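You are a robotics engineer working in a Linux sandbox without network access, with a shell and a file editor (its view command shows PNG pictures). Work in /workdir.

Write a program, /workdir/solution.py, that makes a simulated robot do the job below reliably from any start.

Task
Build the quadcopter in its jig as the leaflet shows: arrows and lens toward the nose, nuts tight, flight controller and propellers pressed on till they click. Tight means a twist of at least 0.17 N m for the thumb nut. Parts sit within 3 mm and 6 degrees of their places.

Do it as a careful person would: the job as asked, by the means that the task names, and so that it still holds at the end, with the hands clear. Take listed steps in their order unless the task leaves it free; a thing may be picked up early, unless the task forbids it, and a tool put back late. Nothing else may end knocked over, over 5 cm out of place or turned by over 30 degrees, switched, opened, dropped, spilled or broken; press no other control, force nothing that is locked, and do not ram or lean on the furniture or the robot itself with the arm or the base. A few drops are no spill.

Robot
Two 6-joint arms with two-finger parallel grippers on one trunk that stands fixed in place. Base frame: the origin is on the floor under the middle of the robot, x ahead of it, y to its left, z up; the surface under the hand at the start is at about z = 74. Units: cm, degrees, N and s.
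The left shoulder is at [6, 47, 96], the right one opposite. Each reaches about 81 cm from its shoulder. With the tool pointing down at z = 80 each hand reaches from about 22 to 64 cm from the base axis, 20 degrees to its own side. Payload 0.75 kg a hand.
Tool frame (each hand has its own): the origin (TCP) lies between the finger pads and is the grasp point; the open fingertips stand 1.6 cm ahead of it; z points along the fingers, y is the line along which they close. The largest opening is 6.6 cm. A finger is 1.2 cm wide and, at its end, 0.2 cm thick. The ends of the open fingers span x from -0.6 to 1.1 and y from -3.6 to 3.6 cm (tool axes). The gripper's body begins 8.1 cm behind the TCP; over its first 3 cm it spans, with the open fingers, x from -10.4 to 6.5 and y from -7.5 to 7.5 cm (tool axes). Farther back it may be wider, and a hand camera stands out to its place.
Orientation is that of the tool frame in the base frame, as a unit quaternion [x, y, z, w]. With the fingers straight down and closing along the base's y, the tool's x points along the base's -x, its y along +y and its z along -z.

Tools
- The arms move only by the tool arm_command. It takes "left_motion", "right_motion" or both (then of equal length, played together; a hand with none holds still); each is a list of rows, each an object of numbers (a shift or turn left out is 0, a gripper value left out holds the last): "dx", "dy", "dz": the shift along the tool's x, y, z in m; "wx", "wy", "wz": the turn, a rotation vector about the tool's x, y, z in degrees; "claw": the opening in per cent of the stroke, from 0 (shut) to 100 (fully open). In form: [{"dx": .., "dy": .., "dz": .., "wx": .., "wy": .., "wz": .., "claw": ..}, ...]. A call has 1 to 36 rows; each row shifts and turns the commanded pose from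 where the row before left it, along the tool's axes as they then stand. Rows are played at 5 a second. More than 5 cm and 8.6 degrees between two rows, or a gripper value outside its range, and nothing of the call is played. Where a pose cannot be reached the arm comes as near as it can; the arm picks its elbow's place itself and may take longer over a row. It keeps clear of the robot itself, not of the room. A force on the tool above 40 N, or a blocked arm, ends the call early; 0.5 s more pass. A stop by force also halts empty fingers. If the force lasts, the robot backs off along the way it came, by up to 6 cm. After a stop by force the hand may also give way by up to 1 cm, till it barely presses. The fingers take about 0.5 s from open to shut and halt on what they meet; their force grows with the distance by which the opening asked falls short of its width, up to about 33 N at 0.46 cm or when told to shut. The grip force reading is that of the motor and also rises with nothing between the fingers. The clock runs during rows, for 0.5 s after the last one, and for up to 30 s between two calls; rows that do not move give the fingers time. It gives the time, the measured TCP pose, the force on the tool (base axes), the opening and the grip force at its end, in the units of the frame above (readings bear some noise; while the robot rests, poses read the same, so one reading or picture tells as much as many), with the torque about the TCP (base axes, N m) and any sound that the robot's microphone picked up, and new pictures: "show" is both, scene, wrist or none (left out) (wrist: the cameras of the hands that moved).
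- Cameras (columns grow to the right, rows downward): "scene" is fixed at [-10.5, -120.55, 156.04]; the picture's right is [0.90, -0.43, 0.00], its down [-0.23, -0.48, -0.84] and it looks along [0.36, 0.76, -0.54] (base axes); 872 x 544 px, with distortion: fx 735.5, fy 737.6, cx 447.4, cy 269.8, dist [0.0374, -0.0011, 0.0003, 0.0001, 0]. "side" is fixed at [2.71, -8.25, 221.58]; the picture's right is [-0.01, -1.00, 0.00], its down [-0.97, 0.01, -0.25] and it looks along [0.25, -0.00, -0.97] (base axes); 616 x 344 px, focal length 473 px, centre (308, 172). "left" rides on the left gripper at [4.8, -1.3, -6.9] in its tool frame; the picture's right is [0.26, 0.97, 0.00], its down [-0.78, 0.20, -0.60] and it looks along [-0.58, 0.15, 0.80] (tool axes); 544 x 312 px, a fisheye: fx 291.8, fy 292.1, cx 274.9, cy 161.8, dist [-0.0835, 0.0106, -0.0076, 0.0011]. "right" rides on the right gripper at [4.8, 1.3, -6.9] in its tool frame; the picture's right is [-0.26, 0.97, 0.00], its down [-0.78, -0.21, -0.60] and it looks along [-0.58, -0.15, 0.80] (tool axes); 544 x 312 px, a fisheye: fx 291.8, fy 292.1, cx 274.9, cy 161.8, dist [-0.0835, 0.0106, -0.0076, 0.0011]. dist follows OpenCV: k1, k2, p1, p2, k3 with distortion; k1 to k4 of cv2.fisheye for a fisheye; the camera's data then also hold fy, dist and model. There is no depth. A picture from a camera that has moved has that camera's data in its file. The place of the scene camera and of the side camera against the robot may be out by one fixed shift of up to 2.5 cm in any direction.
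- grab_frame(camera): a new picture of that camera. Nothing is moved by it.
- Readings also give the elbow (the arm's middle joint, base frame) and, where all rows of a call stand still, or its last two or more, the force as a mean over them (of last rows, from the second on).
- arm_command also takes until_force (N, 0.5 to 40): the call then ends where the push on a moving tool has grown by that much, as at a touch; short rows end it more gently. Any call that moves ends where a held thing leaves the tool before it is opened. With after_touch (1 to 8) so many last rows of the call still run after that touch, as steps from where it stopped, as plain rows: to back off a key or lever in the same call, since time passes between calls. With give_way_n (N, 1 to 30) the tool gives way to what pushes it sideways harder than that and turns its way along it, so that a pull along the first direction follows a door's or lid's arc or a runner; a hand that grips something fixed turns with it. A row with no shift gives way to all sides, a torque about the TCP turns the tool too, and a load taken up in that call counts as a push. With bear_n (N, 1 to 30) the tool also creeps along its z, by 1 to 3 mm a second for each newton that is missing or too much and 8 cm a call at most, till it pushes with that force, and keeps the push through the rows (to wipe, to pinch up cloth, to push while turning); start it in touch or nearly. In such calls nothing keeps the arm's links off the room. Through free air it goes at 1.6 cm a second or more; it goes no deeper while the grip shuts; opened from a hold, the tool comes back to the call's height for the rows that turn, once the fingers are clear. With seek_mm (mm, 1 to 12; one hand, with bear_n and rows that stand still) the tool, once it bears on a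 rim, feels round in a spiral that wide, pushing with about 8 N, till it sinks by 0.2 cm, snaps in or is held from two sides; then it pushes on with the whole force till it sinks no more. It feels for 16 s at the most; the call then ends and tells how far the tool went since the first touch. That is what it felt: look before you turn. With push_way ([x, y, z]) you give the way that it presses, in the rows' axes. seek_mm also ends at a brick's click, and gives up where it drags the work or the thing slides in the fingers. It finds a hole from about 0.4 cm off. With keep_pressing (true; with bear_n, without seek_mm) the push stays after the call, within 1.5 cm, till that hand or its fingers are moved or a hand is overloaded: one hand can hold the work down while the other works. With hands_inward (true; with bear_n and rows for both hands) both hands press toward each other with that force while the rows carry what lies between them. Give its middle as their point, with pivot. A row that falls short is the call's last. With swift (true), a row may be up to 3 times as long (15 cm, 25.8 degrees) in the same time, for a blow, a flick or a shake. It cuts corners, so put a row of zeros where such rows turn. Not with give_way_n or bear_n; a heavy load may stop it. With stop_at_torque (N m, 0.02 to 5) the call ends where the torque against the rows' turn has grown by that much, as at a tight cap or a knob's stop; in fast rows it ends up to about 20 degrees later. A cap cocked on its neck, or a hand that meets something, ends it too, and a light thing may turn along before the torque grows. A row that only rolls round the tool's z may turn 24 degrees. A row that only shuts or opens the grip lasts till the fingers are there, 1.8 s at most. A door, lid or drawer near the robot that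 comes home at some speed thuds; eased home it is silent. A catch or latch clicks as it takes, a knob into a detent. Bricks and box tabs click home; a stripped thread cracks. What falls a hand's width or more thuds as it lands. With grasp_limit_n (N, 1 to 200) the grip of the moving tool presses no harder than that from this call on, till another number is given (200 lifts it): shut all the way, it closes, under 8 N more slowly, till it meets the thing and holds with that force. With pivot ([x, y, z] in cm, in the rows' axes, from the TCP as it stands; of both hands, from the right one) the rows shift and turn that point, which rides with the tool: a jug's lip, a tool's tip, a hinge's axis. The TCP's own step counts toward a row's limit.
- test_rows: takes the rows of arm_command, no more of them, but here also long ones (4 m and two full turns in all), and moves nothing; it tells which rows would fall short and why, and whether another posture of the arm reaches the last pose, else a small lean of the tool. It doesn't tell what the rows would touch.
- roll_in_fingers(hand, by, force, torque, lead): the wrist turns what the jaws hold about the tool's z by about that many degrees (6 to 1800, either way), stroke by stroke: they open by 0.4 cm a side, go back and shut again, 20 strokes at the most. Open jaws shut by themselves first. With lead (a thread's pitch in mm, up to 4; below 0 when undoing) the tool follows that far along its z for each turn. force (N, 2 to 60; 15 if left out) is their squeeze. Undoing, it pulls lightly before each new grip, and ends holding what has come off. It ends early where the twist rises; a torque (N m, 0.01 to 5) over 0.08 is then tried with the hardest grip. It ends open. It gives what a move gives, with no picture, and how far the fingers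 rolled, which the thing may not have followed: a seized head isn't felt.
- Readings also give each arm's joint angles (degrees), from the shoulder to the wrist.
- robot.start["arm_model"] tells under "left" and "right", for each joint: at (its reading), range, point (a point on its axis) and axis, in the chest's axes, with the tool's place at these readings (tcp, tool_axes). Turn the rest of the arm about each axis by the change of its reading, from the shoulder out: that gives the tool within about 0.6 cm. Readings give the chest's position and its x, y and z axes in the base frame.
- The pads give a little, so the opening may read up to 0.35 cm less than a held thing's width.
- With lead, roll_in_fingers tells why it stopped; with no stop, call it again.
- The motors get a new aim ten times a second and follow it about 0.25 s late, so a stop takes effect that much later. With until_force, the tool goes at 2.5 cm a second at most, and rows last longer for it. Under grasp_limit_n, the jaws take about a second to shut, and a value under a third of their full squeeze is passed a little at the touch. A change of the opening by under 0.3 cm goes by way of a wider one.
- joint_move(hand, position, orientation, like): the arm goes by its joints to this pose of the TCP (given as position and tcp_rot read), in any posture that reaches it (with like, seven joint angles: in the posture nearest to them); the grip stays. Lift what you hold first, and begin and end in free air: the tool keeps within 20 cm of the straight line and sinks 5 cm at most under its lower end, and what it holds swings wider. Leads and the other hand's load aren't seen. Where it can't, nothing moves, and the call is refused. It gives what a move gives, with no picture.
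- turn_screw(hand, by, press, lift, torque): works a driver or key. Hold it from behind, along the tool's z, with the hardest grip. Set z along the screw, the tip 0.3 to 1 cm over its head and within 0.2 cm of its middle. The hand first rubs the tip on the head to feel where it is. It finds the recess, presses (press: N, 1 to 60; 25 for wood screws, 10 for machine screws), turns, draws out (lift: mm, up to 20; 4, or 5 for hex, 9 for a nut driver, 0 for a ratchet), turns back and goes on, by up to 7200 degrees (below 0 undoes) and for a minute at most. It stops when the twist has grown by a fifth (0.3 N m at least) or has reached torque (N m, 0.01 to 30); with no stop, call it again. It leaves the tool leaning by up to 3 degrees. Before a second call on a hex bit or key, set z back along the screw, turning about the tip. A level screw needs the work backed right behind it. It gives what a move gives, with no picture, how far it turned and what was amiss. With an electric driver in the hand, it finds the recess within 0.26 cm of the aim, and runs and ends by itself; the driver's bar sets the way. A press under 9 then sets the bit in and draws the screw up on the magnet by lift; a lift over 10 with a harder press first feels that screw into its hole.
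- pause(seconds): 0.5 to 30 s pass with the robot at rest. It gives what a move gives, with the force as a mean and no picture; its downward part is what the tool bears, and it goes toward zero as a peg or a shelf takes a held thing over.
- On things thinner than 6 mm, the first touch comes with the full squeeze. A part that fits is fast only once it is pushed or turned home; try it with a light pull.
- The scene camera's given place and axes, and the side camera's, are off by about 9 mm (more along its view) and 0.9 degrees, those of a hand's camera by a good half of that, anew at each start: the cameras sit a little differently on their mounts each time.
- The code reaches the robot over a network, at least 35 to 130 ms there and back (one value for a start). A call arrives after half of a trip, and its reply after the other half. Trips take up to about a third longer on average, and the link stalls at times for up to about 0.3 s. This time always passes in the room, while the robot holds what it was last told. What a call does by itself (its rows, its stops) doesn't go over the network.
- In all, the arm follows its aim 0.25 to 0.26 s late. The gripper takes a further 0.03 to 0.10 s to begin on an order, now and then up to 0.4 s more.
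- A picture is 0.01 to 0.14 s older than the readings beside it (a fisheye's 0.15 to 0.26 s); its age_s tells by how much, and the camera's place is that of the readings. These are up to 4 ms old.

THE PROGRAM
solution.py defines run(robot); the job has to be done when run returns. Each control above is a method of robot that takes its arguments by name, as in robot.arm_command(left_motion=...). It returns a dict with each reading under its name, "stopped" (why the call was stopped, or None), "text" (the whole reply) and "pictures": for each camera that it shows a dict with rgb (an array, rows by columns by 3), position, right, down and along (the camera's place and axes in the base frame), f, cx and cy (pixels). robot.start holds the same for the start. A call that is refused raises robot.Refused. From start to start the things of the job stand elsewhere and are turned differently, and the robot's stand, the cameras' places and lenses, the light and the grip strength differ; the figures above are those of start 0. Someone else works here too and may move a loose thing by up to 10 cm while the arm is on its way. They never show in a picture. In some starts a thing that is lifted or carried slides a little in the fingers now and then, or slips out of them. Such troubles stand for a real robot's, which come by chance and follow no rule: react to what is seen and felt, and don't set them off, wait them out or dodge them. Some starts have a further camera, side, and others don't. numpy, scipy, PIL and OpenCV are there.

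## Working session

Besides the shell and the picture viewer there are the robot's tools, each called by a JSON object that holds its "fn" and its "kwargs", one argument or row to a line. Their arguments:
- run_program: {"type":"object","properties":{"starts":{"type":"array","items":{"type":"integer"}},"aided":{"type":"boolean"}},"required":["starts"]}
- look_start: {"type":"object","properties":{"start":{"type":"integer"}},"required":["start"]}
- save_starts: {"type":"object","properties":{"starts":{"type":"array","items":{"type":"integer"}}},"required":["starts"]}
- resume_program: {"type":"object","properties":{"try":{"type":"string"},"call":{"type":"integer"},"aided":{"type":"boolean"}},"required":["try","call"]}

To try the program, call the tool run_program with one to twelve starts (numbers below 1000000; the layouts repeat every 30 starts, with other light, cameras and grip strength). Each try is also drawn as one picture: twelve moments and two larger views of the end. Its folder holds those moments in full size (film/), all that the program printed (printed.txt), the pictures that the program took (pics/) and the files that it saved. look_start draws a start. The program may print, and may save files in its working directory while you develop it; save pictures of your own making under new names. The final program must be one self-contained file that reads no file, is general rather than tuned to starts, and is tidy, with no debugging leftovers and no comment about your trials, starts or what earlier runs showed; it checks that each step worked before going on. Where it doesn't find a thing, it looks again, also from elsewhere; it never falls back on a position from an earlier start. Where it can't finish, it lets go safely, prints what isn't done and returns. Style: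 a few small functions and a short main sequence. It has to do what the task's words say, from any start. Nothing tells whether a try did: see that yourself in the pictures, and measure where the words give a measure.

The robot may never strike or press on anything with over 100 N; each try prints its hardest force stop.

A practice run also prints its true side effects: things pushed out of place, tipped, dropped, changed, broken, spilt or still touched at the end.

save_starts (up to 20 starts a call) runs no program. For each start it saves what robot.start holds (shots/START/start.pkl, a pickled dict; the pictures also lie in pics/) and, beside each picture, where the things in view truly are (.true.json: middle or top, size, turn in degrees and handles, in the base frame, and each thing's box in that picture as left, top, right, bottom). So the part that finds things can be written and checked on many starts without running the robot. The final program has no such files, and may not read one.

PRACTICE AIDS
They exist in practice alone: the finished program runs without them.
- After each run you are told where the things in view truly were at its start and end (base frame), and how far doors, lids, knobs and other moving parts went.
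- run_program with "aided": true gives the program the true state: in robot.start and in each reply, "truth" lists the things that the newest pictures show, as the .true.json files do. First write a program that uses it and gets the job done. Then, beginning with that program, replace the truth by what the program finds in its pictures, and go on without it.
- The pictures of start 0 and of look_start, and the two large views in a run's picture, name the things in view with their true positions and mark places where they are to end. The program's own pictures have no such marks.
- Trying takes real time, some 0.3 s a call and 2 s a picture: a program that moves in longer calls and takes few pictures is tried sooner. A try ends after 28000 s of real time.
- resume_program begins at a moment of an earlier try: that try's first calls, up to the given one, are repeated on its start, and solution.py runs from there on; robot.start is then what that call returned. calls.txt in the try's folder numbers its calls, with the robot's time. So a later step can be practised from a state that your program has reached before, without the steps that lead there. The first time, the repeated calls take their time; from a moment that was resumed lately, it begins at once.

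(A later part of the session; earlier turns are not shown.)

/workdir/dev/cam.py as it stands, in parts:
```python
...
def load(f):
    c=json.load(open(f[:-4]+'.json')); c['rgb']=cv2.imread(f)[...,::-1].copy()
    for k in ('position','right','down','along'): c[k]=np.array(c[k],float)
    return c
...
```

```bash
cd /workdir; cat src/c_vision.py src/d_map.py
```

```text
# ---------------------------------------------------------------- fitting models to pictures

class View:
    """A hand camera's picture; T is the best knowledge of the camera's pose."""

    def __init__(self, picture, gain=1.0):
        self.gain = white_balance(picture['rgb'], gain)
        self.rgb = picture['rgb'] * np.float32(self.gain)
        self.mask = np.zeros(self.rgb.shape[:2], np.uint8)
        self.focal = np.array([picture['f'], picture['fy']])
        self.centre = np.array([picture['cx'], picture['cy']])
        self.dist = np.r_[picture['dist'][::-1], 1.0]
        axes = np.array([picture['right'], picture['down'], picture['along']]).T
        self.T = pose(picture['position'], Rotation.from_matrix(axes).as_matrix())

    def project(self, points):
        """Pixels of points given in the camera's frame."""
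        off_axis = np.hypot(points[..., 0], points[..., 1]) + 1e-9
        angle = np.minimum(np.arctan2(off_axis, points[..., 2]), 1.35)
        scale = angle * np.polyval(self.dist, angle ** 2) / off_axis
        return points[..., :2] * scale[..., None] * self.focal + self.centre

    def pixels(self, points):
        return self.project(move(inv(self.T), points))

    def rays(self, pixels):
        """Unit rays through pixels, in the camera's frame."""
        plane = (np.asarray(pixels, float) - self.centre) / self.focal
        angles = np.linspace(0, 1.3, 400)
        angle = np.interp(norm(plane, axis=-1), angles * np.polyval(self.dist, angles ** 2), angles)[..., None]
        return np.concatenate([unit(plane) * np.sin(angle), np.cos(angle)], -1)

    def on_level(self, pixels, z):
        rays = self.rays(pixels) @ self.T[:3, :3].T
        return self.T[:3, 3] + rays * (z - self.T[2, 3]) / np.minimum(rays[..., 2:], -1e-3)

    def inside(self, pixels, margin=4):
        height, width = self.rgb.shape[:2]
        u, v = pixels[..., 0], pixels[..., 1]
        in_lens = norm((pixels - self.centre) / self.focal, axis=-1) < 0.93
        return in_lens & (u > margin) & (u < width - 1 - margin) & (v > margin) & (v < height - 1 - margin)

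    def hide(self, model, T, margin=2):
        """Masks what a model, given in the camera's frame, covers."""
        mask = np.zeros_like(self.mask)
        for solid in model.solids:
            corners = move(T, solid.points[solid.faces])
            rings = np.concatenate([np.linspace(corners[:, k - 1], corners[:, k], 6, axis=1) for k in range(3)], 1)
            for ring in np.rint(self.project(rings)).astype(np.int32):
                cv2.fillPoly(mask, [ring], 1)
        self.mask = cv2.dilate(mask, cv2.getStructuringElement(cv2.MORPH_ELLIPSE, (2 * margin + 1,) * 2))

    def sees(self, pixels):
        u, v = (np.clip(np.rint(pixels[..., k]), 0, self.mask.shape[1 - k] - 1).astype(int) for k in (0, 1))
        return self.inside(pixels) & (self.mask[v, u] == 0)

    def colours(self, pixels):
        pixels = pixels.astype(np.float32)
        return cv2.remap(self.rgb, pixels[..., 0], pixels[..., 1], cv2.INTER_LINEAR,
                         borderMode=cv2.BORDER_REPLICATE)


def white_balance(rgb, default):
    """The gains that give the green table its standard colour."""
    pixels = rgb[::3, ::3].reshape(-1, 3).astype(float)
    red, green, blue = (pixels * default).T
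    table = pixels[(green > 1.12 * red) & (green > 0.98 * blue) & (green > 70) & (pixels.max(1) < 250)]
    if len(table) < 500:
        return default
    low, high = np.percentile(table[:, 1], (40, 90))
    return COLOURS['table'][:3] / np.median(table[(table[:, 1] >= low) & (table[:, 1] <= high)], axis=0)


def cast(eye, rays, bodies):
    """What rays from the eye meet first: distance, body, solid and the colour to expect."""
    with np.errstate(divide='ignore'):
        depth = np.where(rays[:, 2] < 0, (TABLE - eye[2]) / rays[:, 2], 1e6) + 3.0
    owner = np.full((len(rays), 2), -1)
    colour = np.tile(np.array(COLOURS['table'], np.float32), (len(rays), 1))
    for b, (model, T) in enumerate(bodies):
        origin, ways = move(inv(T), eye), rays @ T[:3, :3]
        offsets = model.centres - origin
        along = ways @ offsets.T
        near = (offsets ** 2).sum(1) - np.maximum(along, 0) ** 2 < model.radii ** 2
        for s in np.flatnonzero(near.any(0)):
            solid, ids = model.solids[s], np.flatnonzero(near[:, s])
            slope = ways[ids] @ solid.planes[:, :3].T + 1e-12
            t = -(solid.planes[:, :3] @ origin + solid.planes[:, 3]) / slope
            entries = np.where(slope < 0, t, -1e9)
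            entry = entries.max(1)
            hit = (entry < np.where(slope > 0, t, 1e9).min(1)) & (entry > 0) & (entry < depth[ids])
            upward = solid.planes[entries[hit].argmax(1), :3] @ T[2, :3]
            ids = ids[hit]
            depth[ids], owner[ids] = entry[hit], (b, s)
            colour[ids] = solid.colour
            colour[ids, :3] *= 0.65 + 0.35 * np.maximum(upward, 0)[:, None]
    return depth, owner, colour


class Outline:
    """Points on the visible edges of some bodies, with the colours expected on both sides."""

    def __init__(self, view, bodies, others=(), spacing=3.0):
        eye = view.T[:3, 3]
        found = [self.sample(view, model, T, b, spacing) for b, (model, T) in enumerate(bodies)]
        points, tangents, owner, edge, share = (np.concatenate(a) for a in zip(*found))
        distance = norm(points - eye, axis=1)
        aside = unit(np.cross(tangents, points - eye)) * (1.8 * distance / view.focal[0])[:, None]
        rays = unit(np.concatenate([points + aside, points - aside]) - eye)
        depth, met, colour = (a.reshape(2, len(points), *a.shape[1:]) for a in cast(eye, rays, [*bodies, *others]))
        own = (met == owner).all(2)
        keep = own.any(0) & (own | (depth > distance * 0.985 - 0.05)).all(0)
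        keep &= norm(tone(colour[0, :, :3]) - tone(colour[1, :, :3]), axis=1) > 0.09
        pixels = view.pixels(points)
        along = unit(view.pixels(points + 0.01 * tangents) - pixels)
        normals = along[:, ::-1] * (1, -1)
        normals *= np.sign(((view.pixels(points + aside) - pixels) * normals).sum(1))[:, None]
        self.view, self.points, self.pixels, self.normals = view, points[keep], pixels[keep], normals[keep]
        self.sides, self.owner, self.edge, self.share = colour[:, keep], owner[keep], edge[keep], share[keep]
        self.crease = own.all(0)[keep]

    @staticmethod
    def sample(view, model, T, body, spacing):
        eye = move(inv(T), view.T[:3, 3])
        facing = np.einsum('efk,ek->ef', model.normals, eye - model.ends[:, 0]) > 0
        edges = np.flatnonzero((facing[:, 0] != facing[:, 1]) | (facing.all(1) & model.sharp))
        ends = move(T, model.ends[edges])
        rays = unit(ends - view.T[:3, 3])
        lengths = np.r_[0, np.cumsum(norm(rays[:, 0] - rays[:, 1], axis=1) * view.focal[0])]
        where = np.interp(np.arange(spacing / 2, lengths[-1], spacing), lengths, np.arange(len(lengths)))
        index, share = where.astype(int), where % 1
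        way = ends[index, 1] - ends[index, 0]
        points = ends[index, 0] + share[:, None] * way
        keep = view.sees(view.pixels(points))
        edges = edges[index[keep]]
        owner = np.c_[np.full(len(edges), body), model.owner[edges]]
        return points[keep], unit(way[keep]), owner, edges, share[keep]

    def profiles(self, reach):
        """How well the picture shows the expected edge at each half pixel across it, and its slope."""
        offsets = np.arange(-reach - 2.5, reach + 2.6, 0.5)
        line = self.pixels[:, None] + offsets[:, None] * self.normals[:, None]
        along = self.normals[:, None, ::-1] * (1, -1)
        seen = sum(self.view.colours(line + k * along) for k in (-1, 0, 1)) / 3
        slope = norm(seen[:, 7:-3] - seen[:, 3:-7], axis=2)
        sharp = np.minimum(1.3 * slope / (norm(seen[:, 10:] - seen[:, :-10], axis=2) + 6), 1)
        shade = tone(seen)
        first, second = shade[:, 9:-1], shade[:, 1:-9]
        expected = [under_light(colour[:, None], side) for colour, side in zip(self.sides, (first, second))]
        step = np.where(self.crease[:, None, None], np.float32([0.2, 0, 0]) * np.sign(
            self.sides[0, :, :1] - self.sides[1, :, :1])[:, None], expected[0] - expected[1])
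        change = np.maximum(((first - second) * unit(step)).sum(2), 0)
        agree = change / (norm(first - second, axis=2) + 0.01)
        strength = np.tanh(change / (0.3 * norm(step, axis=2) + 0.05))
        like = np.exp(-(((first - expected[0]) ** 2).sum(2) + ((second - expected[1]) ** 2).sum(2)) / 0.2)
        score = sharp * agree ** 2 * strength * (0.2 + 0.8 * like) * self.view.sees(line[:, 5:-5])
        return offsets[5:-5], score, slope

    def matches(self, reach):
        """For each point the offset to its edge in the picture, and how good that edge is."""
        offsets, score, slope = self.profiles(reach)
        peak = (slope[:, 1:-1] >= slope[:, :-2]) & (slope[:, 1:-1] > slope[:, 2:])
        rank = score[:, 1:-1] * peak * np.exp(-0.7 * (offsets[1:-1] / reach) ** 2)
        n, best = np.arange(len(rank)), rank.argmax(1) + 1
        before, at, after = slope[n, best - 1], slope[n, best], slope[n, best + 1]
        shift = np.clip(0.25 * (before - after) / np.minimum(before - 2 * at + after, -1e-6), -0.25, 0.25)
        return offsets[best] + shift, score[n, best] * peak[n, best - 1]

    def jacobian(self, frame):
        """Pixels across each edge for each cm and degree that the bodies move in this frame."""
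        local = move(inv(frame), self.points)
        steps = np.eye(6) * 0.01
        moved = np.array([self.view.pixels(move(frame @ from_vector(step), local)) for step in steps])
        return np.einsum('jnk,nk->nj', moved - self.pixels, self.normals) / 0.01


def tone(rgb):
    """Colours as brightness and two tints; brightness counts little, as it changes with the light."""
    return np.log(rgb + 25) @ np.array([[0.17, 0.707, -0.408], [0.17, -0.707, -0.408], [0.17, 0, 0.816]], np.float32)


def under_light(colour, seen):
    """The tone nearest to the seen one that a colour (with its shine) may take in shade or glare."""
    expected, shine = tone(colour[..., :3]), colour[..., 3]
    brighter = np.clip(seen[..., 0] - expected[..., 0], -0.16 - shine / 2, 0.04 + shine)
    return expected + brighter[..., None] * np.array([1, 0, 0], np.float32)


class Fit:
    """Fits bodies that move together with a frame; spread is the doubt about that frame's pose."""

    def __init__(self, view, bodies, frame, spread, others=(), reach=10, spacing=3.0):
        self.view, self.others, self.spacing = view, others, spacing
        self.bodies = [(model, inv(frame) @ T) for model, T in bodies]
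        self.start = self.T = frame
        spread = np.asarray(spread, float)
        self.prior = np.diag(spread ** -2.0) if spread.ndim == 1 else inv(spread)
        self.information, self.score, self.count = np.zeros((6, 6)), 0.0, 0
        if reach > 4:
            self.search(reach)
        for reach in (4, 2.5, 2):
            self.refine(reach)

    def outline(self):
        return Outline(self.view, [(model, self.T @ T) for model, T in self.bodies], self.others, self.spacing)

    def search(self, reach):
        """Tries many poses at once and narrows down on the best."""
        outline = self.outline()
        if len(outline.points) < 8:
            return
        pick = slice(None, None, len(outline.points) // 300 + 1)
        score, J = outline.profiles(reach)[1][pick].astype(np.float32), outline.jacobian(self.T)[pick]
        doubt = inv(self.prior + J.T @ J / len(J) / reach ** 2)
        random, best, n = np.random.default_rng(0), np.zeros((1, 6)), np.arange(len(J))
        for scale, blur in ((1.0, 4.0), (0.4, 3.0), (0.2, 2.0), (0.1, 1.0)):
            smooth = cv2.GaussianBlur(score, (0, 1), blur) * blur ** 0.5
            smooth[:, [0, -1]] = 0
            tries = best[random.integers(len(best), size=1500)]
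            tries = np.r_[best, tries + scale * random.multivariate_normal(np.zeros(6), doubt, 1500)]
            index = np.clip(np.rint(2 * (tries @ J.T + reach)), 0, 4 * reach).astype(int)
            merit = smooth[n, index].mean(1) - 0.004 * np.einsum('ti,ij,tj->t', tries, self.prior, tries)
            best = tries[np.argsort(-merit)[:12]]
        self.T = self.T @ from_vector(best[0])

    def refine(self, reach):
        outline = self.outline()
        self.count = len(outline.points)
        if self.count < 8:
            self.score = 0.0
            return
        (offset, quality), J = outline.matches(reach), outline.jacobian(self.T)
        drift, step = to_vector(inv(self.start) @ self.T), np.zeros(6)
        for width in np.array([0.6, 0.45, 0.3, 0.3, 0.3]) * reach:
            weight = quality / (1 + ((offset - J @ step) / width) ** 2) ** 2
            self.information = (J.T * weight) @ J * EDGE_WEIGHT
            step = np.linalg.solve(self.information + self.prior,
                                   (J.T * weight) @ offset * EDGE_WEIGHT - self.prior @ drift)
        self.T = self.T @ from_vector(step)
        self.agreement = (quality > 0.2) * np.exp(-0.5 * (offset - J @ step) ** 2)
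        self.score, self.last = float(self.agreement.mean()), outline

    @property
    def doubt(self):
        return inv(self.information + self.prior)


# ---------------------------------------------------------------- finding things on the table

CLASSES = dict(table=('table',), dark=('carbon', 'black', 'navy'), pale=('board', 'white', 'silver', 'disc', 'steel'),
               red=('red',), orange=('orange',), brass=('brass', 'yellow'), blue=('blue', 'seat'), pcb=('pcb',))
CLASS_OF = {paint: i for i, paints in enumerate(CLASSES.values()) for paint in paints}
CELL, CORNER, CELLS = 0.2, np.array([14.0, -76.0]), (390, 750)
LAYERS = np.array([0.3, 1.1, 2.0, 3.0])


def cells_of(points):
    index = np.rint((points[..., :2] - CORNER) / CELL).astype(int)
    return np.clip(index[..., 0], 0, CELLS[0] - 1), np.clip(index[..., 1], 0, CELLS[1] - 1)


def cell_centres():
    return np.moveaxis(np.indices(CELLS), 0, -1) * CELL + CORNER


@lru_cache
def class_table():
    """The colour class of each colour, in 64 steps a channel."""
    seen = tone(np.moveaxis(np.indices((64, 64, 64)), 0, -1).astype(np.float32) * 4 + 2)
    misfit = []
    for paint in CLASS_OF:
        expected = under_light(np.float32(COLOURS[paint]), seen)
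        tint = expected[..., 1:]
        faded = np.clip((seen[..., 1:] * tint).sum(-1) / ((tint ** 2).sum(-1) + 1e-6), 0.65, 1.3)
        misfit.append((seen[..., 0] - expected[..., 0]) ** 2 + ((seen[..., 1:] - tint * faded[..., None]) ** 2).sum(-1))
    return np.array(list(CLASS_OF.values()), np.uint8)[np.argmin(misfit, axis=0)]


def from_above(model, T, grid):
    """Height and solid of a model's top over the points of a grid; the solid is -1 beside it."""
    height, which = np.full(len(grid), -np.inf), np.full(len(grid), -1)
    for s, solid in enumerate(model.solids):
        corners = move(T, solid.points)[:, :2]
        ids = np.flatnonzero(((grid >= corners.min(0)) & (grid <= corners.max(0))).all(1))
        planes = solid.planes @ inv(T)
        rise = np.where(abs(planes[:, 2]) < 1e-6, 1e-6, planes[:, 2])
        z = -(grid[ids] @ planes[:, :2].T + planes[:, 3]) / rise
        top = np.where(rise > 0, z, np.inf).min(1)
        hit = (top >= np.where(rise < 0, z, -np.inf).max(1)) & (top > height[ids])
        height[ids[hit]], which[ids[hit]] = top[hit], s
    return height, which


def pattern(model, rest):
    """What a resting model looks like from above: for each colour class its points and layers."""
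    corners = move(rest, model.ends.reshape(-1, 3))[:, :2]
    step = max(0.2, np.sqrt(np.ptp(corners, axis=0).prod()) / 22)
    axes = [np.arange(low - 2 - 2 * step, high + 2 + 2 * step, step) for low, high in zip(corners.min(0), corners.max(0))]
    grid = np.stack(np.meshgrid(*axes, indexing='ij'), -1)
    height, which = (a.reshape(grid.shape[:2]) for a in from_above(model, rest, grid.reshape(-1, 2)))
    classes = np.array([CLASS_OF[solid.paint] for solid in model.solids] + [-1])[which]
    layer = abs(np.maximum(height, 0)[..., None] - LAYERS).argmin(-1)
    away = cv2.distanceTransform((which < 0).astype(np.uint8), cv2.DIST_L2, 3) * step
    areas = {int(c): (classes == c) & (height < 3.5) for c in np.unique(classes) if c >= 0}
    areas = {c: area for c, area in areas.items() if area.sum() * step ** 2 > 0.7}
    areas[None] = (away > 0.6) & (away < 0.9 + step)
    return {c: (grid[area][::area.sum() // 70 + 1], layer[area][::area.sum() // 70 + 1]) for c, area in areas.items()}


class Mosaic:
    """The share of pictures that show each colour class at each cell and at a few heights."""

    def __init__(self, views):
        self.shares = np.zeros((len(LAYERS), *CELLS, len(CLASSES)), np.float32)
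        self.weight = np.zeros((len(LAYERS), *CELLS), np.float32)
        ground = cell_centres().astype(np.float32)
        for view in views:
            classes = class_table()[tuple(np.moveaxis(np.minimum(view.rgb, 255).astype(int) // 4, -1, 0))]
            for k, z in enumerate(LAYERS):
                points = np.dstack([ground, np.full(CELLS, TABLE + z, np.float32)])
                distance, pixels = norm(points - view.T[:3, 3], axis=2), view.pixels(points)
                steep = (view.T[2, 3] - TABLE - z) / distance
                i, j = np.nonzero(view.sees(pixels) & (steep > 0.4))
                u, v = np.rint(pixels[i, j]).astype(int).T
                weight = steep[i, j] ** 4 * (30 / np.maximum(distance[i, j], 20)) ** 2
                self.shares[k, i, j, classes[v, u]] += weight
                self.weight[k, i, j] += weight
        self.shares /= self.weight[..., None] + 1e-6

    def search(self, model, rest, yaws, allowed, count, ground=None, step=1):
        """The best places for a model, as (score, pose)."""
        areas = pattern(model, rest)
        bare = self.shares[0, ..., 0] if ground is None else np.maximum(self.shares[0, ..., 0], ground)
        key = min((c for c in areas if c is not None), key=lambda c: (self.shares[1, ..., c] * allowed).sum())
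        anchor = areas[key][0][norm(areas[key][0] - areas[key][0].mean(0), axis=1).argmin()]
        near = self.shares[..., key].max(0) * allowed > 0.35
        near[np.arange(CELLS[0]) % step > 0] = near[:, np.arange(CELLS[1]) % step > 0] = False
        places, found = cell_centres()[near], []
        for yaw in yaws:
            turn, logs = rot('z', yaw)[:2, :2], []
            for c, (points, layer) in areas.items():
                i, j = cells_of(places[:, None] + (points - anchor) @ turn.T)
                logs.append(np.log((bare[i, j] if c is None else self.shares[layer, i, j, c]).mean(1) + 0.02))
            score = np.exp(np.mean(logs, axis=0))
            found += [(score[n], places[n], flat(*places[n] - turn @ anchor, TABLE, yaw) @ rest)
                      for n in np.flatnonzero(score > 0.3)]
        found.sort(key=lambda item: -item[0])
        best = []
        while found and len(best) < count:
            score, place, T = found[0]
            best.append((float(score), T))
            found = [item for item in found if norm(item[1] - place) > 1.8]
        return best
```

```bash
cd /workdir; cat src/e_arm.py src/f_space.py src/g_survey.py
```

```text
# ---------------------------------------------------------------- the arms

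SHOULDERS = {'left': np.array([6.0, 47, 96]), 'right': np.array([6.0, -47, 96])}
READING_SIGNS = {'left': np.array([-1, 1, 1, -1, 1, -1]), 'right': np.ones(6)}
LIMITS = np.array([[-110, -60, 30, -130, 10, -170], [110, 66, 160, 130, 120, 170]])
# An arm's errors: the joints' offsets, their give under weight, the camera's mount and the arm's height.
ERROR_DOUBT = np.r_[[4.0] * 6, 0, [0.3] * 4, 0, [0.5] * 6, 0.8] + 1e-3
SAG = np.array([0, -1.42, -1.1, -1.0, -1.0, 0])
FRICTION, LOADED_FRICTION = np.array([0.27, 0.1, 0.15, 0.1, 0.12, 0.22]), np.array([0, 0.78, 0.45, 0, 0, 0])
OPEN = 6.6


def chain(side, q):
    """The tool's pose, and a point and the axis of each joint."""
    turret = rot('z', q[0])
    upper = turret @ rot('y', q[1])
    fore = upper @ rot('y', q[2] - 90)
    rolled = fore @ rot('x', q[3])
    hand = rolled @ rot('y', q[4])
    shoulder = SHOULDERS[side]
    elbow = shoulder + upper @ (6, 0, 30)
    wrist = elbow + 30 * fore[:, 0]
    return (pose(wrist + 20 * hand[:, 0], hand @ rot('x', q[5]) @ rot('y', 90)),
            np.array([shoulder, shoulder, elbow, wrist, wrist, wrist]),
            np.array([turret[:, 2], turret[:, 1], turret[:, 1], fore[:, 0], rolled[:, 1], hand[:, 0]]))


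def forward(side, q):
    return chain(side, q)[0]


def backward(side, T):
    """The joint angles for a pose of the tool, or None beyond reach."""
    x, y, z = wrist = T[:3, 3] - 20 * T[:3, 2] - SHOULDERS[side]
    reach, upper, crank = norm(wrist), np.hypot(6, 30), np.degrees(np.arctan2(6, 30))
    if not 5 < reach < upper + 30:
        return None
    turn = np.degrees(np.arctan2(y, x))
    lean = np.degrees(np.arctan2(np.hypot(x, y), z) - np.arccos((upper ** 2 + reach ** 2 - 900) / (2 * upper * reach))) - crank
    bend = np.degrees(np.arccos((reach ** 2 - upper ** 2 - 900) / (60 * upper))) + crank
    M = (rot('z', turn) @ rot('y', lean + bend - 90)).T @ T[:3, :3] @ rot('y', -90)
    return np.r_[turn, lean, bend, np.degrees([np.arctan2(M[1, 0], -M[2, 0]), np.arccos(np.clip(M[0, 0], -1, 1)),
                                               np.arctan2(M[0, 1], M[0, 2])])]


def jacobian(side, q, point):
    """How a point of the tool shifts and turns with each degree of each joint, in base axes."""
    _, origins, axes = chain(side, q)
    return np.r_[np.radians(np.cross(axes, point - origins).T), axes.T]


def levers(side, q):
    """The lever that the hand's weight has on each joint; about 1 for the outstretched arm."""
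    return -jacobian(side, q, move(forward(side, q), (0, 0, -10)))[2]


def true_joints(side, raw, errors):
    return raw + errors[:6] + errors[6:12] * levers(side, raw)


class Hand:
    """One arm. raw is what its motors read, aim what they were told and q where the joints truly are."""

    def __init__(self, robot, side):
        self.robot, self.side = robot, side
        self.errors, self.sightings, self.heading, self.gain = np.zeros(19), [], np.zeros(6), 1.0
        self.parked = False
        self.read(robot.start)
        self.aim = self.raw
        self.mount = inv(forward(side, self.raw)) @ View(robot.start['pictures'][side]).T

    def read(self, reply):
        side = self.side
        raw = np.delete(reply[f'{side}_joint angles'], 2) * READING_SIGNS[side]
        told, T = pose(reply[f'{side}_position'], Rotation.from_quat(reply[f'{side}_tcp_rot']).as_matrix()), forward(side, raw)
        miss = np.r_[told[:3, 3] - T[:3, 3], to_vector(told @ inv(T))[3:]]
        weight = np.array([8, 8, 8, 1, 1, 1])
        J = jacobian(side, raw, T[:3, 3]) * weight[:, None]
        self.raw = raw + np.linalg.solve(J.T @ J + np.eye(6), J.T @ (miss * weight))
        self.opening, self.reply = reply[f'{side}_width'], reply
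        return reply

    @property
    def q(self):
        return true_joints(self.side, self.raw, self.errors)

    @property
    def T(self):
        return self.pose(self.q)

    @property
    def camera(self):
        """The camera's pose in the tool's frame."""
        return self.mount @ from_vector(self.errors[12:18])

    def pose(self, q):
        return lifted(forward(self.side, q), self.errors[18])

    def camera_at(self, raw):
        return self.pose(true_joints(self.side, raw, self.errors)) @ self.camera

    def to_raw(self, q):
        return q - self.errors[:6] - self.errors[6:12] * levers(self.side, q - self.errors[:6])

    def reach(self, T):
        q = backward(self.side, lifted(T, -self.errors[18]))
        if q is not None and ((q - self.errors[:6] > LIMITS[0]) & (q - self.errors[:6] < LIMITS[1])).all():
            return q

    def lead(self, q, heading):
        """How far the aim must lie ahead of joints that move this way, against weight and friction."""
        lever = levers(self.side, q)
        return SAG * lever + heading * (FRICTION + LOADED_FRICTION * abs(lever))

    def play(self, aims, opening=None, rest=0, **options):
        """Leads the motors through some aims, in rows as long as the robot allows."""
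        poses, start = [forward(self.side, self.aim)], self.aim
        for aim in aims:
            length = to_vector(inv(poses[-1]) @ forward(self.side, aim))
            count = int(max(norm(length[:3]) / 4.5, norm(length[3:]) / 8, abs(aim - start).max() / 8)) + 1
            while True:
                part = [forward(self.side, q) for q in np.linspace(start, aim, count + 1)]
                steps = np.array([to_vector(inv(a) @ b) for a, b in itertools.pairwise(part)])
                if norm(steps[:, :3], axis=1).max() < 4.9 and norm(steps[:, 3:], axis=1).max() < 8.5:
                    break
                count += 1
            poses, start = poses + part[1:], aim
        poses += poses[-1:] * max(rest, len(poses) == 1)
        steps = [to_vector(inv(a) @ b) / (100, 100, 100, 1, 1, 1) for a, b in itertools.pairwise(poses)]
        rows = [dict(zip(('dx', 'dy', 'dz', 'wx', 'wy', 'wz'), step.round(7).tolist())) for step in steps]
        if opening is not None:
            rows[0]['claw'] = float(np.clip(100 * opening / OPEN, 0, 100))
        self.aim = start
        for first in range(0, len(rows), 36):
            self.read(self.robot.arm_command(**{f'{self.side}_motion': rows[first:first + 36]}, **options))
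            if self.reply['stopped']:
                self.aim = self.raw + self.lead(self.q, 0)
                break
        return self.reply

    def follow(self, path, **options):
        """Moves the true joints along a path."""
        aims, last = [], self.q
        for q in path:
            self.heading = np.where(abs(q - last) > 0.02, np.sign(q - last), self.heading)
            aims.append(self.to_raw(q) + self.lead(q, self.heading))
            last = q
        return self.play(aims, **options)

    def anchor(self):
        """Tells the aim anew as a pose in the base frame, since rows only ever add to it."""
        T = forward(self.side, self.aim)
        self.read(self.robot.joint_move(hand=self.side, position=T[:3, 3].tolist(),
                                        orientation=Rotation.from_matrix(T[:3, :3]).as_quat().tolist(),
                                        like=np.insert(self.aim * READING_SIGNS[self.side], 2, 0).tolist()))

    def look(self):
        self.play([], rest=1, show='wrist')
        view = View(self.reply['pictures'][self.side], self.gain)
        view.T, view.hand, view.raw, self.gain = self.camera_at(self.raw), self, self.raw, view.gain
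        view.hide(fingers_model(round(self.opening, 1)), inv(self.camera), 3 if self.errors.any() else 14)
        return view


# ---------------------------------------------------------------- keeping clear

def surface(model, spacing):
    """Points spread over a model's faces."""
    points = []
    for solid in model.solids:
        for corners in solid.points[solid.faces]:
            n = int(norm(corners - np.roll(corners, 1, 0), axis=1).max() / spacing * 2) + 1
            points.append(np.array([(i, j, n - i - j) for i in range(n + 1) for j in range(n + 1 - i)]) @ corners / n)
    points = np.concatenate(points)
    return points[np.unique(np.rint(points / spacing), axis=0, return_index=True)[1]]


GRIPPER = Model(box(-2.6, 3.1, -7.5, 7.5, -10.5, -7.8, 'black'), box(-10.5, -2, -3.1, 3.1, -14, -9.5, 'black'),
                box(-3.5, 3.5, -3.5, 3.5, -23, -10.5, 'black'),
                Solid([(x, y, z) for x, z in ((3, -7.6), (5.2, -6.2), (6.7, -7.5), (5.5, -9.5)) for y in (-2.6, 2.6)], 'black'))
BODY = surface(GRIPPER, 1.1)
FINGERS = np.r_[surface(Model(*fingers_model(0.02).solids[::2]), 0.35), surface(Model(*fingers_model(0.02).solids[1::2]), 0.7)]


def gripper_points(opening):
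    return np.r_[FINGERS + np.sign(FINGERS[:, 1:2]) * (0, opening / 2, 0), BODY]


def clearance(points, bodies, enough=3.0, floor=TABLE):
    """The least distance of some points from the table and from some bodies."""
    least = min(enough, points[:, 2].min() - floor)
    for model, T in bodies:
        local = move(inv(T), points)
        local = local[((local > model.low - least) & (local < model.high + least)).all(1)] if least > 0 else local[:0]
        for solid, centre, radius in zip(model.solids, model.centres, model.radii) if len(local) else ():
            near = local[norm(local - centre, axis=1) < radius + least]
            if len(near):
                least = min(least, (near @ solid.planes[:, :3].T + solid.planes[:, 3]).max(1).min())
    return least


def raised(hand, q, height):
    """The posture with the tool higher up and drawn in as far as that needs."""
    T = lifted(forward(hand.side, q), height)
    inward = unit((SHOULDERS[hand.side] - T[:3, 3]) * (1, 1, 0))
    postures = (backward(hand.side, pose(inward * way) @ T) for way in (0, height / 3, height))
    return next((p for p in postures if p is not None and p[2] > min(q[2], 30) - 1 and p[4] > 5), q - (0, height, 0, 0, 0, 0))


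def route(hand, goal, bodies, points):
    """Postures that lead to the goal with as much room as its two ends leave."""
    def room(q):
        return clearance(move(hand.pose(q), points), bodies)

    def worst(path):
        steps = [np.linspace(a, b, int(abs(b - a).max() / 2.5) + 3)[1:-1] for a, b in itertools.pairwise(path)]
        return min(room(q) - min(3.0, *(near + 0.2 * norm(q - end) for end, near in ends)) for q in np.concatenate(steps))

    ends, tried = [(q, room(q)) for q in (hand.q, goal)], []
    for up, down in ((0, 0), (4, 0), (0, 4), (4, 4), (8, 8), (14, 14), (22, 22)):
        path = [hand.q] + [raised(hand, q, height) for q, height in ((hand.q, up), (goal, down)) if height] + [goal]
        tried.append((worst(path), path[1:]))
        if tried[-1][0] > -0.3:
            break
    return max(tried, key=lambda item: item[0])[1]


def viewpoints(hand, point, distances, leans=(0, 20, 40), swings=(0,), rolls=range(-180, 180, 30)):
    """Postures in which the camera sees a point past the fingers, with their distance and lean."""
    sight = inv(pose(hand.camera[:3, 3], rot('y', -22)))
    bearing = np.degrees(np.arctan2(*(np.asarray(point) - SHOULDERS[hand.side])[1::-1]))
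    for distance, lean, swing, roll in itertools.product(distances, leans, swings, rolls):
        R = rot('z', bearing + swing) @ rot('y', 180 - lean) @ rot('z', roll)
        q = hand.reach(pose(point - distance * R[:, 2], R) @ sight)
        if q is not None:
            yield q, distance, lean


# ---------------------------------------------------------------- learning the arms' errors and the table

UNEXPLORED = (Model(box(20, 95, -75, 75, 0, 7, 'table'),
                    Solid([(x, y, z) for x, z in ((60, 0), (70, 30), (95, 30), (95, 0)) for y in (-45, 45)], 'white')),
              flat(0, 0, TABLE))
SURVEY = [(33, -5), (33, 22), (33, 46), (50, 56), (50, 34), (50, 10), (67, -3), (67, 22), (67, 45)]


class Thing:
    def __init__(self, name, T):
        self.name, self.model, self.T = name, MODELS[name], T

    @property
    def body(self):
        return self.model, self.T


class Bench:
    """The two hands and all that is known to be on the table."""

    def __init__(self, robot):
        self.hands = [Hand(robot, side) for side in ('left', 'right')]
        self.jig, self.things, self.active = None, [], None

    def bodies(self, *without):
        return [thing.body for thing in self.things if thing not in without] or [UNEXPLORED]

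    def go(self, hand, goal, opening=None):
        """Takes a hand to a posture, with the other one out of the way."""
        other = self.hands[hand is self.hands[0]]
        if not other.parked:
            self.park(other)
        self.travel(hand, goal, opening)

    def travel(self, hand, goal, opening=None):
        hand.follow(route(hand, goal, self.bodies(), gripper_points(OPEN)), opening=opening)
        hand.anchor()
        hand.parked = False

    def park(self, hand):
        self.travel(hand, np.array([35 if hand.side == 'left' else -35, -15, 110, 0, 70, 0.0]))
        hand.parked = True

    def clear_viewpoints(self, hand, point, *args, **options):
        points, bodies = gripper_points(OPEN), self.bodies()
        return [item for item in viewpoints(hand, point, *args, **options)
                if clearance(move(hand.pose(item[0]), points), bodies) > 2]

    def look_at(self, hand, point, distance):
        """A picture of a point from about this distance, as steep and as soon as can be had."""
        options = self.clear_viewpoints(hand, point, distance * np.array([1, 1.2, 1.5]), leans=(10, 25, 40, 50))
        if options:
            self.go(hand, min(options, key=lambda o: abs(o[0] - hand.q).max() / 6 + o[1] + o[2] / 2)[0], OPEN)
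            return hand.look()


def calibrate(bench):
    """Finds the errors of both arms, and the jig's place, that explain all sightings of the jig."""
    def residuals(x):
        jig, found = inv(flat(x[0], x[1], TABLE, x[2])), []
        for hand, errors in zip(bench.hands, x[3:].reshape(2, -1) * ERROR_DOUBT):
            hand.errors = errors
            found += [weight @ to_vector(jig @ hand.camera_at(raw) @ seen) for raw, seen, weight in hand.sightings]
        return np.concatenate([x[3:], *found])

    start = np.r_[bench.jig.T[:2, 3], yaw_of(bench.jig.T), *(hand.errors / ERROR_DOUBT for hand in bench.hands)]
    x = least_squares(residuals, start, loss='soft_l1', f_scale=3, max_nfev=25, ftol=1e-4).x
    bench.jig.T = flat(x[0], x[1], TABLE, x[2])
    residuals(x)


def sight_jig(bench, hand, view):
    """Looks for the jig in a picture and, if it is there, notes how it lies to the camera."""
    def guesses():
        if bench.jig:
            yield bench.jig.T
        for _, T in Mosaic([view]).search(MODELS['jig'], np.eye(4), range(-12, 13, 4), np.ones(CELLS), 2, step=3):
            yield T

    for T in guesses():
        for reach, spread in ((36, 2.5), (14, 1.0), (6, 0.5)):
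            fit = Fit(view, [(MODELS['jig'], T)], T, spread * np.array([1, 1, 1, 2, 2, 2]), reach=reach)
            T = fit.T
        if fit.score > 0.45 and fit.count > 150:
            bench.jig = bench.jig or Thing('jig', T)
            doubt = 4 * fit.doubt + np.diag(np.array([0.03, 0.03, 0.03, 0.06, 0.06, 0.06]) ** 2)
            hand.sightings.append((view.raw, inv(view.T) @ T, np.linalg.cholesky(inv(doubt)).T))
            return True
    return False


def learn_arm(bench, hand):
    """Views the jig from many postures to learn where the hand truly is; gives the pictures."""
    views, way = [], np.sign(SHOULDERS[hand.side][1])
    for y in (0, -10, 10):
        middle = bench.jig.T[:3, 3] if bench.jig else np.array([48, 4 * way, TABLE])
        views.append(bench.look_at(hand, middle + (0, way * y, 0), 34))
        if sight_jig(bench, hand, views[-1]):
            break
    else:
        raise Unfinished('the jig was not found')
    calibrate(bench)
    options = bench.clear_viewpoints(hand, bench.jig.T[:3, 3], (22, 30, 42), (10, 30, 50), (-35, 0, 35), range(-150, 151, 60))
    postures, chosen = np.array([q for q, _, _ in options]), [hand.q]
    for _ in range(9):
        apart = norm((postures[:, None] - chosen) / (20, 15, 25, 30, 30, 130), axis=2).min(1)
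        chosen.append(postures[apart.argmax()])
    for q in sorted(chosen[1:], key=lambda q: q[5] * np.sign(-hand.q[5] or 1)):
        bench.go(hand, q, OPEN)
        views.append(hand.look())
        if sight_jig(bench, hand, views[-1]):
            calibrate(bench)
    if len(hand.sightings) < 5:
        raise Unfinished('the jig was not seen well enough')
    return views
```

```bash
cd /workdir; cat dev/lib.py dev/runlib.py dev/recal.py dev/fake.py dev/x_log.py dev/build.py dev/x_data.py; cat /tmp/t.py
```

```text
import sys,pickle,glob,time; sys.path.insert(0,'/workdir/dev')
for _f in sorted(glob.glob('/workdir/src/*.py')): exec(compile(open(_f).read(),_f,'exec'))
from mont import mont
np.set_printoptions(suppress=True,linewidth=200,precision=3)
def finger_mask(rgbs):
    m=np.max([r.max(2) for r in rgbs],0)<95
    m=cv2.morphologyEx(m.astype(np.uint8),cv2.MORPH_CLOSE,np.ones((7,7)))
    return cv2.dilate(m,np.ones((9,9)))>0
def draw(view,outlines,sc=2,crop=None,size=None):
    im=cv2.resize(np.clip(view.rgb,0,255).astype(np.uint8)[...,::-1],None,fx=sc,fy=sc,interpolation=cv2.INTER_CUBIC)
    for o in outlines:
        if not len(o.points): continue
        off,q=o.matches(2)
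        for p,d,w in zip(o.pixels,off,q):
            cv2.circle(im,tuple(np.rint(((p+.5)*sc-.5)*16).astype(int).tolist()),14,(0,255,0) if w>.2 and abs(d)<1 else (255,0,255),-1,cv2.LINE_AA,4)
    if crop is not None:
        c=np.clip(np.array(crop[:2]),crop[2],np.array([544,312])-crop[2]); x,y=((c-crop[2])*sc).astype(int); w=int(2*crop[2]*sc); im=im[y:y+w,x:x+w]
    return im[::-1,::-1].copy()
def dimfit(build,p0,views,Ts,fixed=(),iters=5,sig=0.3,spread=(1,1,1,5,5,5),reach=(4,3,2,2,2,2,2,2),others=None):
    p=dict(p0); names=[k for k in p if k not in fixed]; Ts=list(Ts); T0=list(Ts)
    for it in range(iters):
        m=build(p); n=len(names); H=np.zeros((n+6*len(views),)*2); b=np.zeros(len(H)); dE=[]
        for k in names:
            m2=build({**p,k:p[k]+1e-3}); dE.append((np.concatenate([s2.points[s.edges] for s,s2 in zip(m.solids,m2.solids)])-m.ends))
        rs=[]
        for i,(v,T) in enumerate(zip(views,Ts)):
            o=Outline(v,[(m,T)],others[i] if others else (),2.0)
            if len(o.points)<8: H[n+6*i:n+6*i+6,n+6*i:n+6*i+6]+=np.eye(6); continue
            off,q=o.matches(reach[it]); w=q/(1+(off/(.35*reach[it]))**2)**2*.5
            J=np.zeros((len(off),len(H))); J[:,n+6*i:n+6*i+6]=o.jacobian(T)
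            for j,d in enumerate(dE):
                dd=(d[o.edge,0]*(1-o.share[:,None])+d[o.edge,1]*o.share[:,None])@T[:3,:3].T
                J[:,j]=((v.pixels(o.points+dd)-o.pixels)*o.normals).sum(1)/1e-3
            H+=(J.T*w)@J; b+=(J.T*w)@off; rs.append(np.sqrt((w*off**2).sum()/w.sum()))
            P=np.array(spread,float)**-2; ii=np.arange(n+6*i,n+6*i+6); H[ii,ii]+=P; b[ii]-=P*to_vector(inv(T0[i])@T)
        for j,k in enumerate(names): H[j,j]+=sig**-2; b[j]-=(p[k]-p0[k])/sig**2
        d=np.linalg.solve(H,b)
        for j,k in enumerate(names): p[k]+=d[j]
        Ts=[T@from_vector(d[n+6*i:n+6*i+6]) for i,T in enumerate(Ts)]
    sd=np.sqrt(np.diag(inv(H)))
    print('rms',np.mean(rs).round(3),', '.join(f'{k}={p[k]:.3f}±{sd[j]:.3f}' for j,k in enumerate(names)))
    return p,Ts

PAL=np.array([(135,180,158),(40,40,40),(235,235,235),(200,0,0),(255,130,0),(220,200,0),(0,60,255),(0,90,30)])
def mosaic_image(m,k=1): return (m.shares[k]@PAL).astype(np.uint8)[::-1,::-1,::-1].copy()
from lib import *
import os,re
class Run:
    def __init__(s,d):
        s.d=d if d.startswith('/') else '/workdir/runs/'+d
        s.data=pickle.load(open(s.d+'/log.pkl','rb')); s.log=s.data['log']
        fs=[f for f in glob.glob(s.d+'/pics/*.png') if re.search(r'/\d+_(left|right).png',f) and not os.path.basename(f).startswith('000_')]
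        fs.sort(key=lambda f:int(os.path.basename(f).split('_')[0])); s.meta=[e for e in s.log if e[0]=='view']
        s.files=fs[len(fs)-len(s.meta):] if len(s.meta) else []; s.gain={}
    def view(s,i,final=False):
        _,n,side,m=s.meta[i]; pic=dict(m['pic'],rgb=cv2.imread(s.files[i])[...,::-1].copy())
        v=View(pic,m.get('gain',s.gain.get(side,1.0))); s.gain[side]=v.gain; v.T,v.raw,v.side,v.n,v.opening,cam=m['T'],m['raw'],side,n,m['opening'],m['camera']
        if final:
            k=int(side=='right'); e=s.data['errors'][k]; cam=s.data['mounts'][k]@from_vector(e[12:]); v.T=forward(side,true_joints(side,v.raw,e))@cam
        v.cam=cam; v.tool=v.T@inv(cam); v.hide(fingers_model(round(v.opening,1)),inv(cam),3); return v
    def at(s,n): return int(np.argmin([abs(e[1]-n) for e in s.meta]))
    def calls(s): return [e for e in s.log if e[0]=='call']
def image(v,sc=1): return draw(v,[],sc)
from runlib import *
from fake import Fake
def bench_of(d,cache=True):
    r=Run(d); b=Bench(Fake(0)); b.jig=Thing('jig',r.data['jig'])
    for k,h in enumerate(b.hands):
        h.mount=r.data['mounts'][k]; h.sightings=r.data['sightings'][k]; e=r.data['errors'][k]; h.errors=np.r_[e,np.zeros(19-len(e))]
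    if len(r.data['errors'][0])<19: calibrate(b)
    return r,b
def view_of(r,b,i):
    _,n,side,m=r.meta[i]; h=b.hands[side=='right']; v=View(dict(m['pic'],rgb=cv2.imread(r.files[i])[...,::-1].copy()),h.gain); h.gain=v.gain
    v.T=h.camera_at(m['raw']); v.hand=h; v.raw=m['raw']; v.n=n; v.hide(fingers_model(round(m['opening'],1)),inv(h.camera),3); return v
"""kinematic stand-in for the robot, to catch plain bugs offline"""
from lib import *
class Fake:
    class Refused(Exception): pass
    def __init__(s,n=0):
        s.start=pickle.load(open(f'/workdir/shots/{n}/start.pkl','rb')); s.t=0; s.w={h:6.6 for h in SHOULDERS}
        s.q={h:np.delete(s.start[h+'_joint angles'],2)*READING_SIGNS[h] for h in SHOULDERS}
    def reply(s):
        o=dict(s.start); o['t']=s.t
        for h in SHOULDERS:
            T=forward(h,s.q[h]); o[h+'_position']=T[:3,3].round(2); o[h+'_tcp_rot']=Rotation.from_matrix(T[:3,:3]).as_quat().round(3); o[h+'_joint angles']=np.insert(s.q[h]*READING_SIGNS[h],2,0).round(1); o[h+'_width']=s.w[h]
        return o
    def arm_command(s,**k):
        for h in SHOULDERS:
            for r in k.get(h+'_motion',[]):
                s.q[h]=backward(h,forward(h,s.q[h])@from_vector(np.array([r.get(a,0) for a in 'dx dy dz wx wy wz'.split()])*(100,100,100,1,1,1))); s.t+=.2
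        s.t+=.6; return s.reply()
    def joint_move(s,**k): s.t+=.8; return s.reply()

import pickle, time
np.set_printoptions(suppress=True, linewidth=200, precision=3)
LOG = []
class Logged:
    def __init__(s, robot):
        s.r = robot; s.start = robot.start; s.Refused = robot.Refused; s.n = 0; s.t = robot.start['t']
    def __getattr__(s, name):
        def call(**k):
            o = getattr(s.r, name)(**k); s.n += 1; s.t = o.get('t', s.t)
            LOG.append(('call', s.n, name, k, {a: b for a, b in o.items() if a != 'pictures'}))
            if o.get('stopped'): print('  STOPPED', s.n, name, o['stopped'])
            return o
        return call
_look = Hand.look
def look(self, *a, **k):
    v = _look(self, *a, **k); v.n = self.robot.n; v.side = self.side
    LOG.append(('view', self.robot.n, self.side, dict(T=v.T, raw=v.raw, opening=self.opening, camera=self.camera, pic={a: b for a, b in self.reply['pictures'][self.side].items() if a != 'rgb'})))
    return v
Hand.look = look
_play = Hand.play
def play(self, aims, *a, **k):
    r0, a0 = self.raw, self.aim
    o = _play(self, aims, *a, **k)
    LOG.append(('play', self.robot.n, self.side, dict(raw0=r0, aim0=a0, aim=self.aim, raw=self.raw, heading=self.heading.copy(), q=self.q)))
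    return o
Hand.play = play
def save(**more):
    pickle.dump(dict(log=LOG, **more), open('log.pkl', 'wb'))
import sys,glob
def source(extra=()):
    return ''.join(open(f).read() for f in sorted(glob.glob('/workdir/src/*.py')))+''.join('\n'+open(f).read() for f in extra)
if __name__=='__main__': open('/workdir/solution.py','w').write(source(sys.argv[1:]).rstrip()+'\n')

def run(robot):
    robot = Logged(robot); bench = Bench(robot); t0 = time.time()
    try:
        for hand in bench.hands:
            learn_arm(bench, hand)
            print(hand.side, len(hand.sightings), hand.errors, to_vector(bench.jig.T), robot.n, robot.t, time.time() - t0, time.process_time())
            way = np.sign(SHOULDERS[hand.side][1])
            for x, y in SURVEY:
                if bench.look_at(hand, np.array([x, way * y, TABLE]), 30) is None: print('no view', x, y)
            print('survey', robot.n, robot.t, time.time() - t0, time.process_time())
            rng = np.random.default_rng(1)
            for r, tilt in ((28, 0), (40, 0), (50, 0), (57, 0), (66, 35)):
                T = pose(SHOULDERS[hand.side] + rot('z', -way * 45) @ (r, 0, -9), rot('z', -way * 45) @ rot('y', 180 - tilt))
                q0 = hand.reach(T)
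                if q0 is None: print('unreach', r); continue
                bench.go(hand, q0); LOG.append(('mark', robot.n, 'friction', r)); s = np.array([1, 1, 1, 1, 1, 1.])
                for k in range(3):
                    s = -s; base = hand.raw + hand.lead(hand.q, s)
                    for d in (0.6, 0.9, 1.0, 1.1):
                        hand.play([base + s * d])
                a = hand.raw; hand.anchor(); print('anchor moved', hand.raw - a)
            print('friction', robot.n, robot.t, time.time() - t0, time.process_time())
        if abs(robot.start['left_position'][0] - 34.73) < 0.01:
            L, R = bench.hands; LOG.append(('mark', robot.n, 'shape', 0))
            bench.travel(R, R.reach(pose((38, -14, 88), rot('z', 40) @ rot('y', 180))))
            for tilt, z, eye, aimz in ((0, 88, (34, 20, 103), 96), (60, 90, (34, 12, 122), 95)):
                for roll in (-160, -120, -80, -40, 0, 40, 80, 120):
                    p = np.array([38, -14, z]) + (tilt > 0) * np.array([4, 8, 0])
                    bench.travel(R, R.reach(pose(p, rot('z', 45) @ rot('y', 180 - tilt) @ rot('z', roll))))
                    if roll == -160:
                        c = move(R.T, (0, 0, -8)); d = norm(c - eye); lean = np.degrees(np.arccos((eye[2] - c[2]) / d))
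                        opts = list(viewpoints(L, c, (30, 34), (70, 60, 50) if tilt == 0 else (30, 40), (0,), (0, 30, -30)))
                        print(len(opts)); bench.travel(L, opts[0][0])
                    R.play([], rest=1); L.look(); LOG.append(('other', robot.n, R.T))
    finally:
        save(jig=bench.jig and bench.jig.T, errors=[h.errors for h in bench.hands], mounts=[h.mount for h in bench.hands], sightings=[h.sightings for h in bench.hands])
import sys; sys.path.insert(0,'/workdir/dev')
from recal import *
ims=[]
for d,pts in (('007_start0',[(47.4,-60.9),(28.4,-36.1),(48.6,29),(38.1,34.8),(41.7,4.8)]),('007_start13',[(37.1,-60.7),(42.4,-33.4),(45.8,18.6)])):
    r,b=bench_of(d); vs=[view_of(r,b,i) for i in range(len(r.meta)-(8 if d[-2:]=='t0' else 0))]
    for p in pts:
        P=np.array([*p,75]); ok=[v for v in vs if v.sees(v.pixels(P))]; ok.sort(key=lambda v:norm(v.T[:3,3]-P)); row=[]
        for v in ok[:10]:
            row.append(draw(v,[],1.6,(*v.pixels(P),60)))
        ims+=[cv2.resize(i,(192,192)) for i in row]+[np.zeros((192,192,3),np.uint8)]*(10-len(row))
mont(ims,10)
```

```bash
cd /workdir; sed -i 's/np.rint(self.project(rings)).astype(np.int32):/np.rint(self.project(rings)).astype(np.int32, order='"'"'C'"'"'):/' src/c_vision.py; cat dev/mont.py; python3 /tmp/t.py; ls start0/pics shots/0 shots/0/pics; python3 -c "
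import json
t=json.load(open('/workdir/shots/0/pics/000_scene.true.json'))
print(json.dumps(t)[:2500])"
```

```text
import cv2,numpy as np,glob,sys
def mont(ims,n=3,out='/tmp/a.png',labels=None):
    ims=[i.copy() for i in ims]
    if labels:
        for i,l in zip(ims,labels): cv2.putText(i,str(l),(4,16),0,0.55,(0,255,255),1,cv2.LINE_AA)
    while len(ims)%n: ims.append(ims[0]*0)
    cv2.imwrite(out,np.vstack([np.hstack(ims[i:i+n]) for i in range(0,len(ims),n)]))
if __name__=='__main__':
    d=sys.argv[1]; a=int(sys.argv[2]); b=int(sys.argv[3]); n=int(sys.argv[4]) if len(sys.argv)>4 else 3; sc=float(sys.argv[5]) if len(sys.argv)>5 else 1
    fs=[f for f in sorted(glob.glob(d+'/pics/*.png'),key=lambda f:int(f.split('/')[-1].split('_')[0])) if 'left' in f or 'right' in f]
    fs=[f for f in fs if a<=int(f.split('/')[-1].split('_')[0])<=b]
    mont([cv2.resize(cv2.rotate(cv2.imread(f),cv2.ROTATE_180),None,fx=sc,fy=sc,interpolation=cv2.INTER_CUBIC) for f in fs],n,labels=[f.split('/')[-1][:-4] for f in fs])
shots/0:
pics
start.pkl

shots/0/pics:
000_left.json
000_left.png
000_left.true.json
000_right.json
000_right.png
000_right.true.json
000_scene.json
000_scene.png
000_scene.true.json
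000_side.json
000_side.png
000_side.true.json

start0/pics:
000_left.json
000_left.png
000_right.json
000_right.png
000_scene.json
000_scene.png
000_side.json
000_side.png
{"time_s": 0.0, "things": [{"name": "orange motor arm", "centre": [38.1, 34.8, 75.8], "size": [13.1, 3.0, 4.7], "yaw": 149.0, "tilt": 7, "foot_top_z": [72.7, 79.0], "box": [335, 182, 383, 202]}, {"name": "silver motor arm", "centre": [30.1, 16.3, 76.3], "size": [13.1, 3.0, 4.7], "yaw": 80.0, "tilt": 0, "foot_top_z": [74.0, 78.7], "box": [338, 213, 358, 253]}, {"name": "orange motor arm", "centre": [36.8, 18.7, 76.3], "size": [13.1, 3.0, 4.7], "yaw": 94.0, "tilt": 0, "foot_top_z": [74.0, 78.7], "box": [358, 202, 390, 239]}, {"name": "silver motor arm", "centre": [48.6, 27.8, 75.8], "size": [13.1, 3.0, 4.7], "yaw": -101.0, "tilt": 7, "foot_top_z": [72.7, 79.0], "box": [399, 188, 418, 214]}, {"name": "power board", "centre": [28.4, -36.1, 74.8], "size": [6.8, 8.6, 1.6], "yaw": 180.0, "tilt": 0, "foot_top_z": [74.0, 75.5], "box": [418, 368, 474, 406]}, {"name": "nose camera", "centre": [64.3, -47.7, 75.4], "size": [2.4, 3.0, 2.8], "yaw": -128.0, "tilt": 0, "foot_top_z": [74.0, 76.8], "box": [662, 350, 683, 373]}, {"name": "red spacer", "centre": [29.1, -14.6, 75.3], "size": [1.3, 1.3, 2.6], "yaw": 91.0, "tilt": 0, "foot_top_z": [74.0, 76.6], "box": [397, 306, 404, 322]}, {"name": "red spacer", "centre": [46.9, -24.5, 75.3], "size": [1.3, 1.3, 2.6], "yaw": 97.0, "tilt": 0, "foot_top_z": [74.0, 76.6], "box": [507, 308, 515, 323]}, {"name": "red spacer", "centre": [61.3, -4.8, 75.3], "size": [1.3, 1.3, 2.6], "yaw": -32.0, "tilt": 0, "foot_top_z": [74.0, 76.6], "box": [520, 241, 527, 255]}, {"name": "red spacer", "centre": [31.6, -46.4, 75.3], "size": [1.3, 1.3, 2.6], "yaw": 108.0, "tilt": 0, "foot_top_z": [74.0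, 76.6], "box": [492, 410, 501, 429]}, {"name": "top plate", "centre": [47.4, -60.9, 74.7], "size": [6.8, 6.8, 1.4], "yaw": 50.0, "tilt": 0, "foot_top_z": [74.0, 75.3], "box": [613, 433, 663, 476]}, {"name": "orange propeller", "centre": [65.9, 20.4, 74.9], "size": [2.0, 12.7, 1.9], "yaw": 138.0, "tilt": 0, "foot_top_z": [74.0, 75.9], "box": [478, 185, 493, 209]}, {"name": "white propeller", "centre": [41.0, -26.8, 74.9], "size": [2.0, 12.7, 1.9], "yaw": -26.0, "tilt": 0, "foot_top_z": [74.0, 75.9], "box": [483, 313, 493, 357]}, {"name": "orange propeller", "centre": [54.6, -46.6, 74.9], "size": [2.0, 12.7, 1.9], "yaw": 142.0, "tilt": 0, "foot_top_z": [74.0, 75.9], "box": [614, 352, 626, 403]}, {"name": "white propeller", "centre": [41.7, 4.8, 74.9], "size": [2.0, 12.7, 1.9], "yaw": 90.0, "tilt": 0, "foot_top_z": [74.0, 75.9], "box": [393, 244, 447, 259]}, 
```

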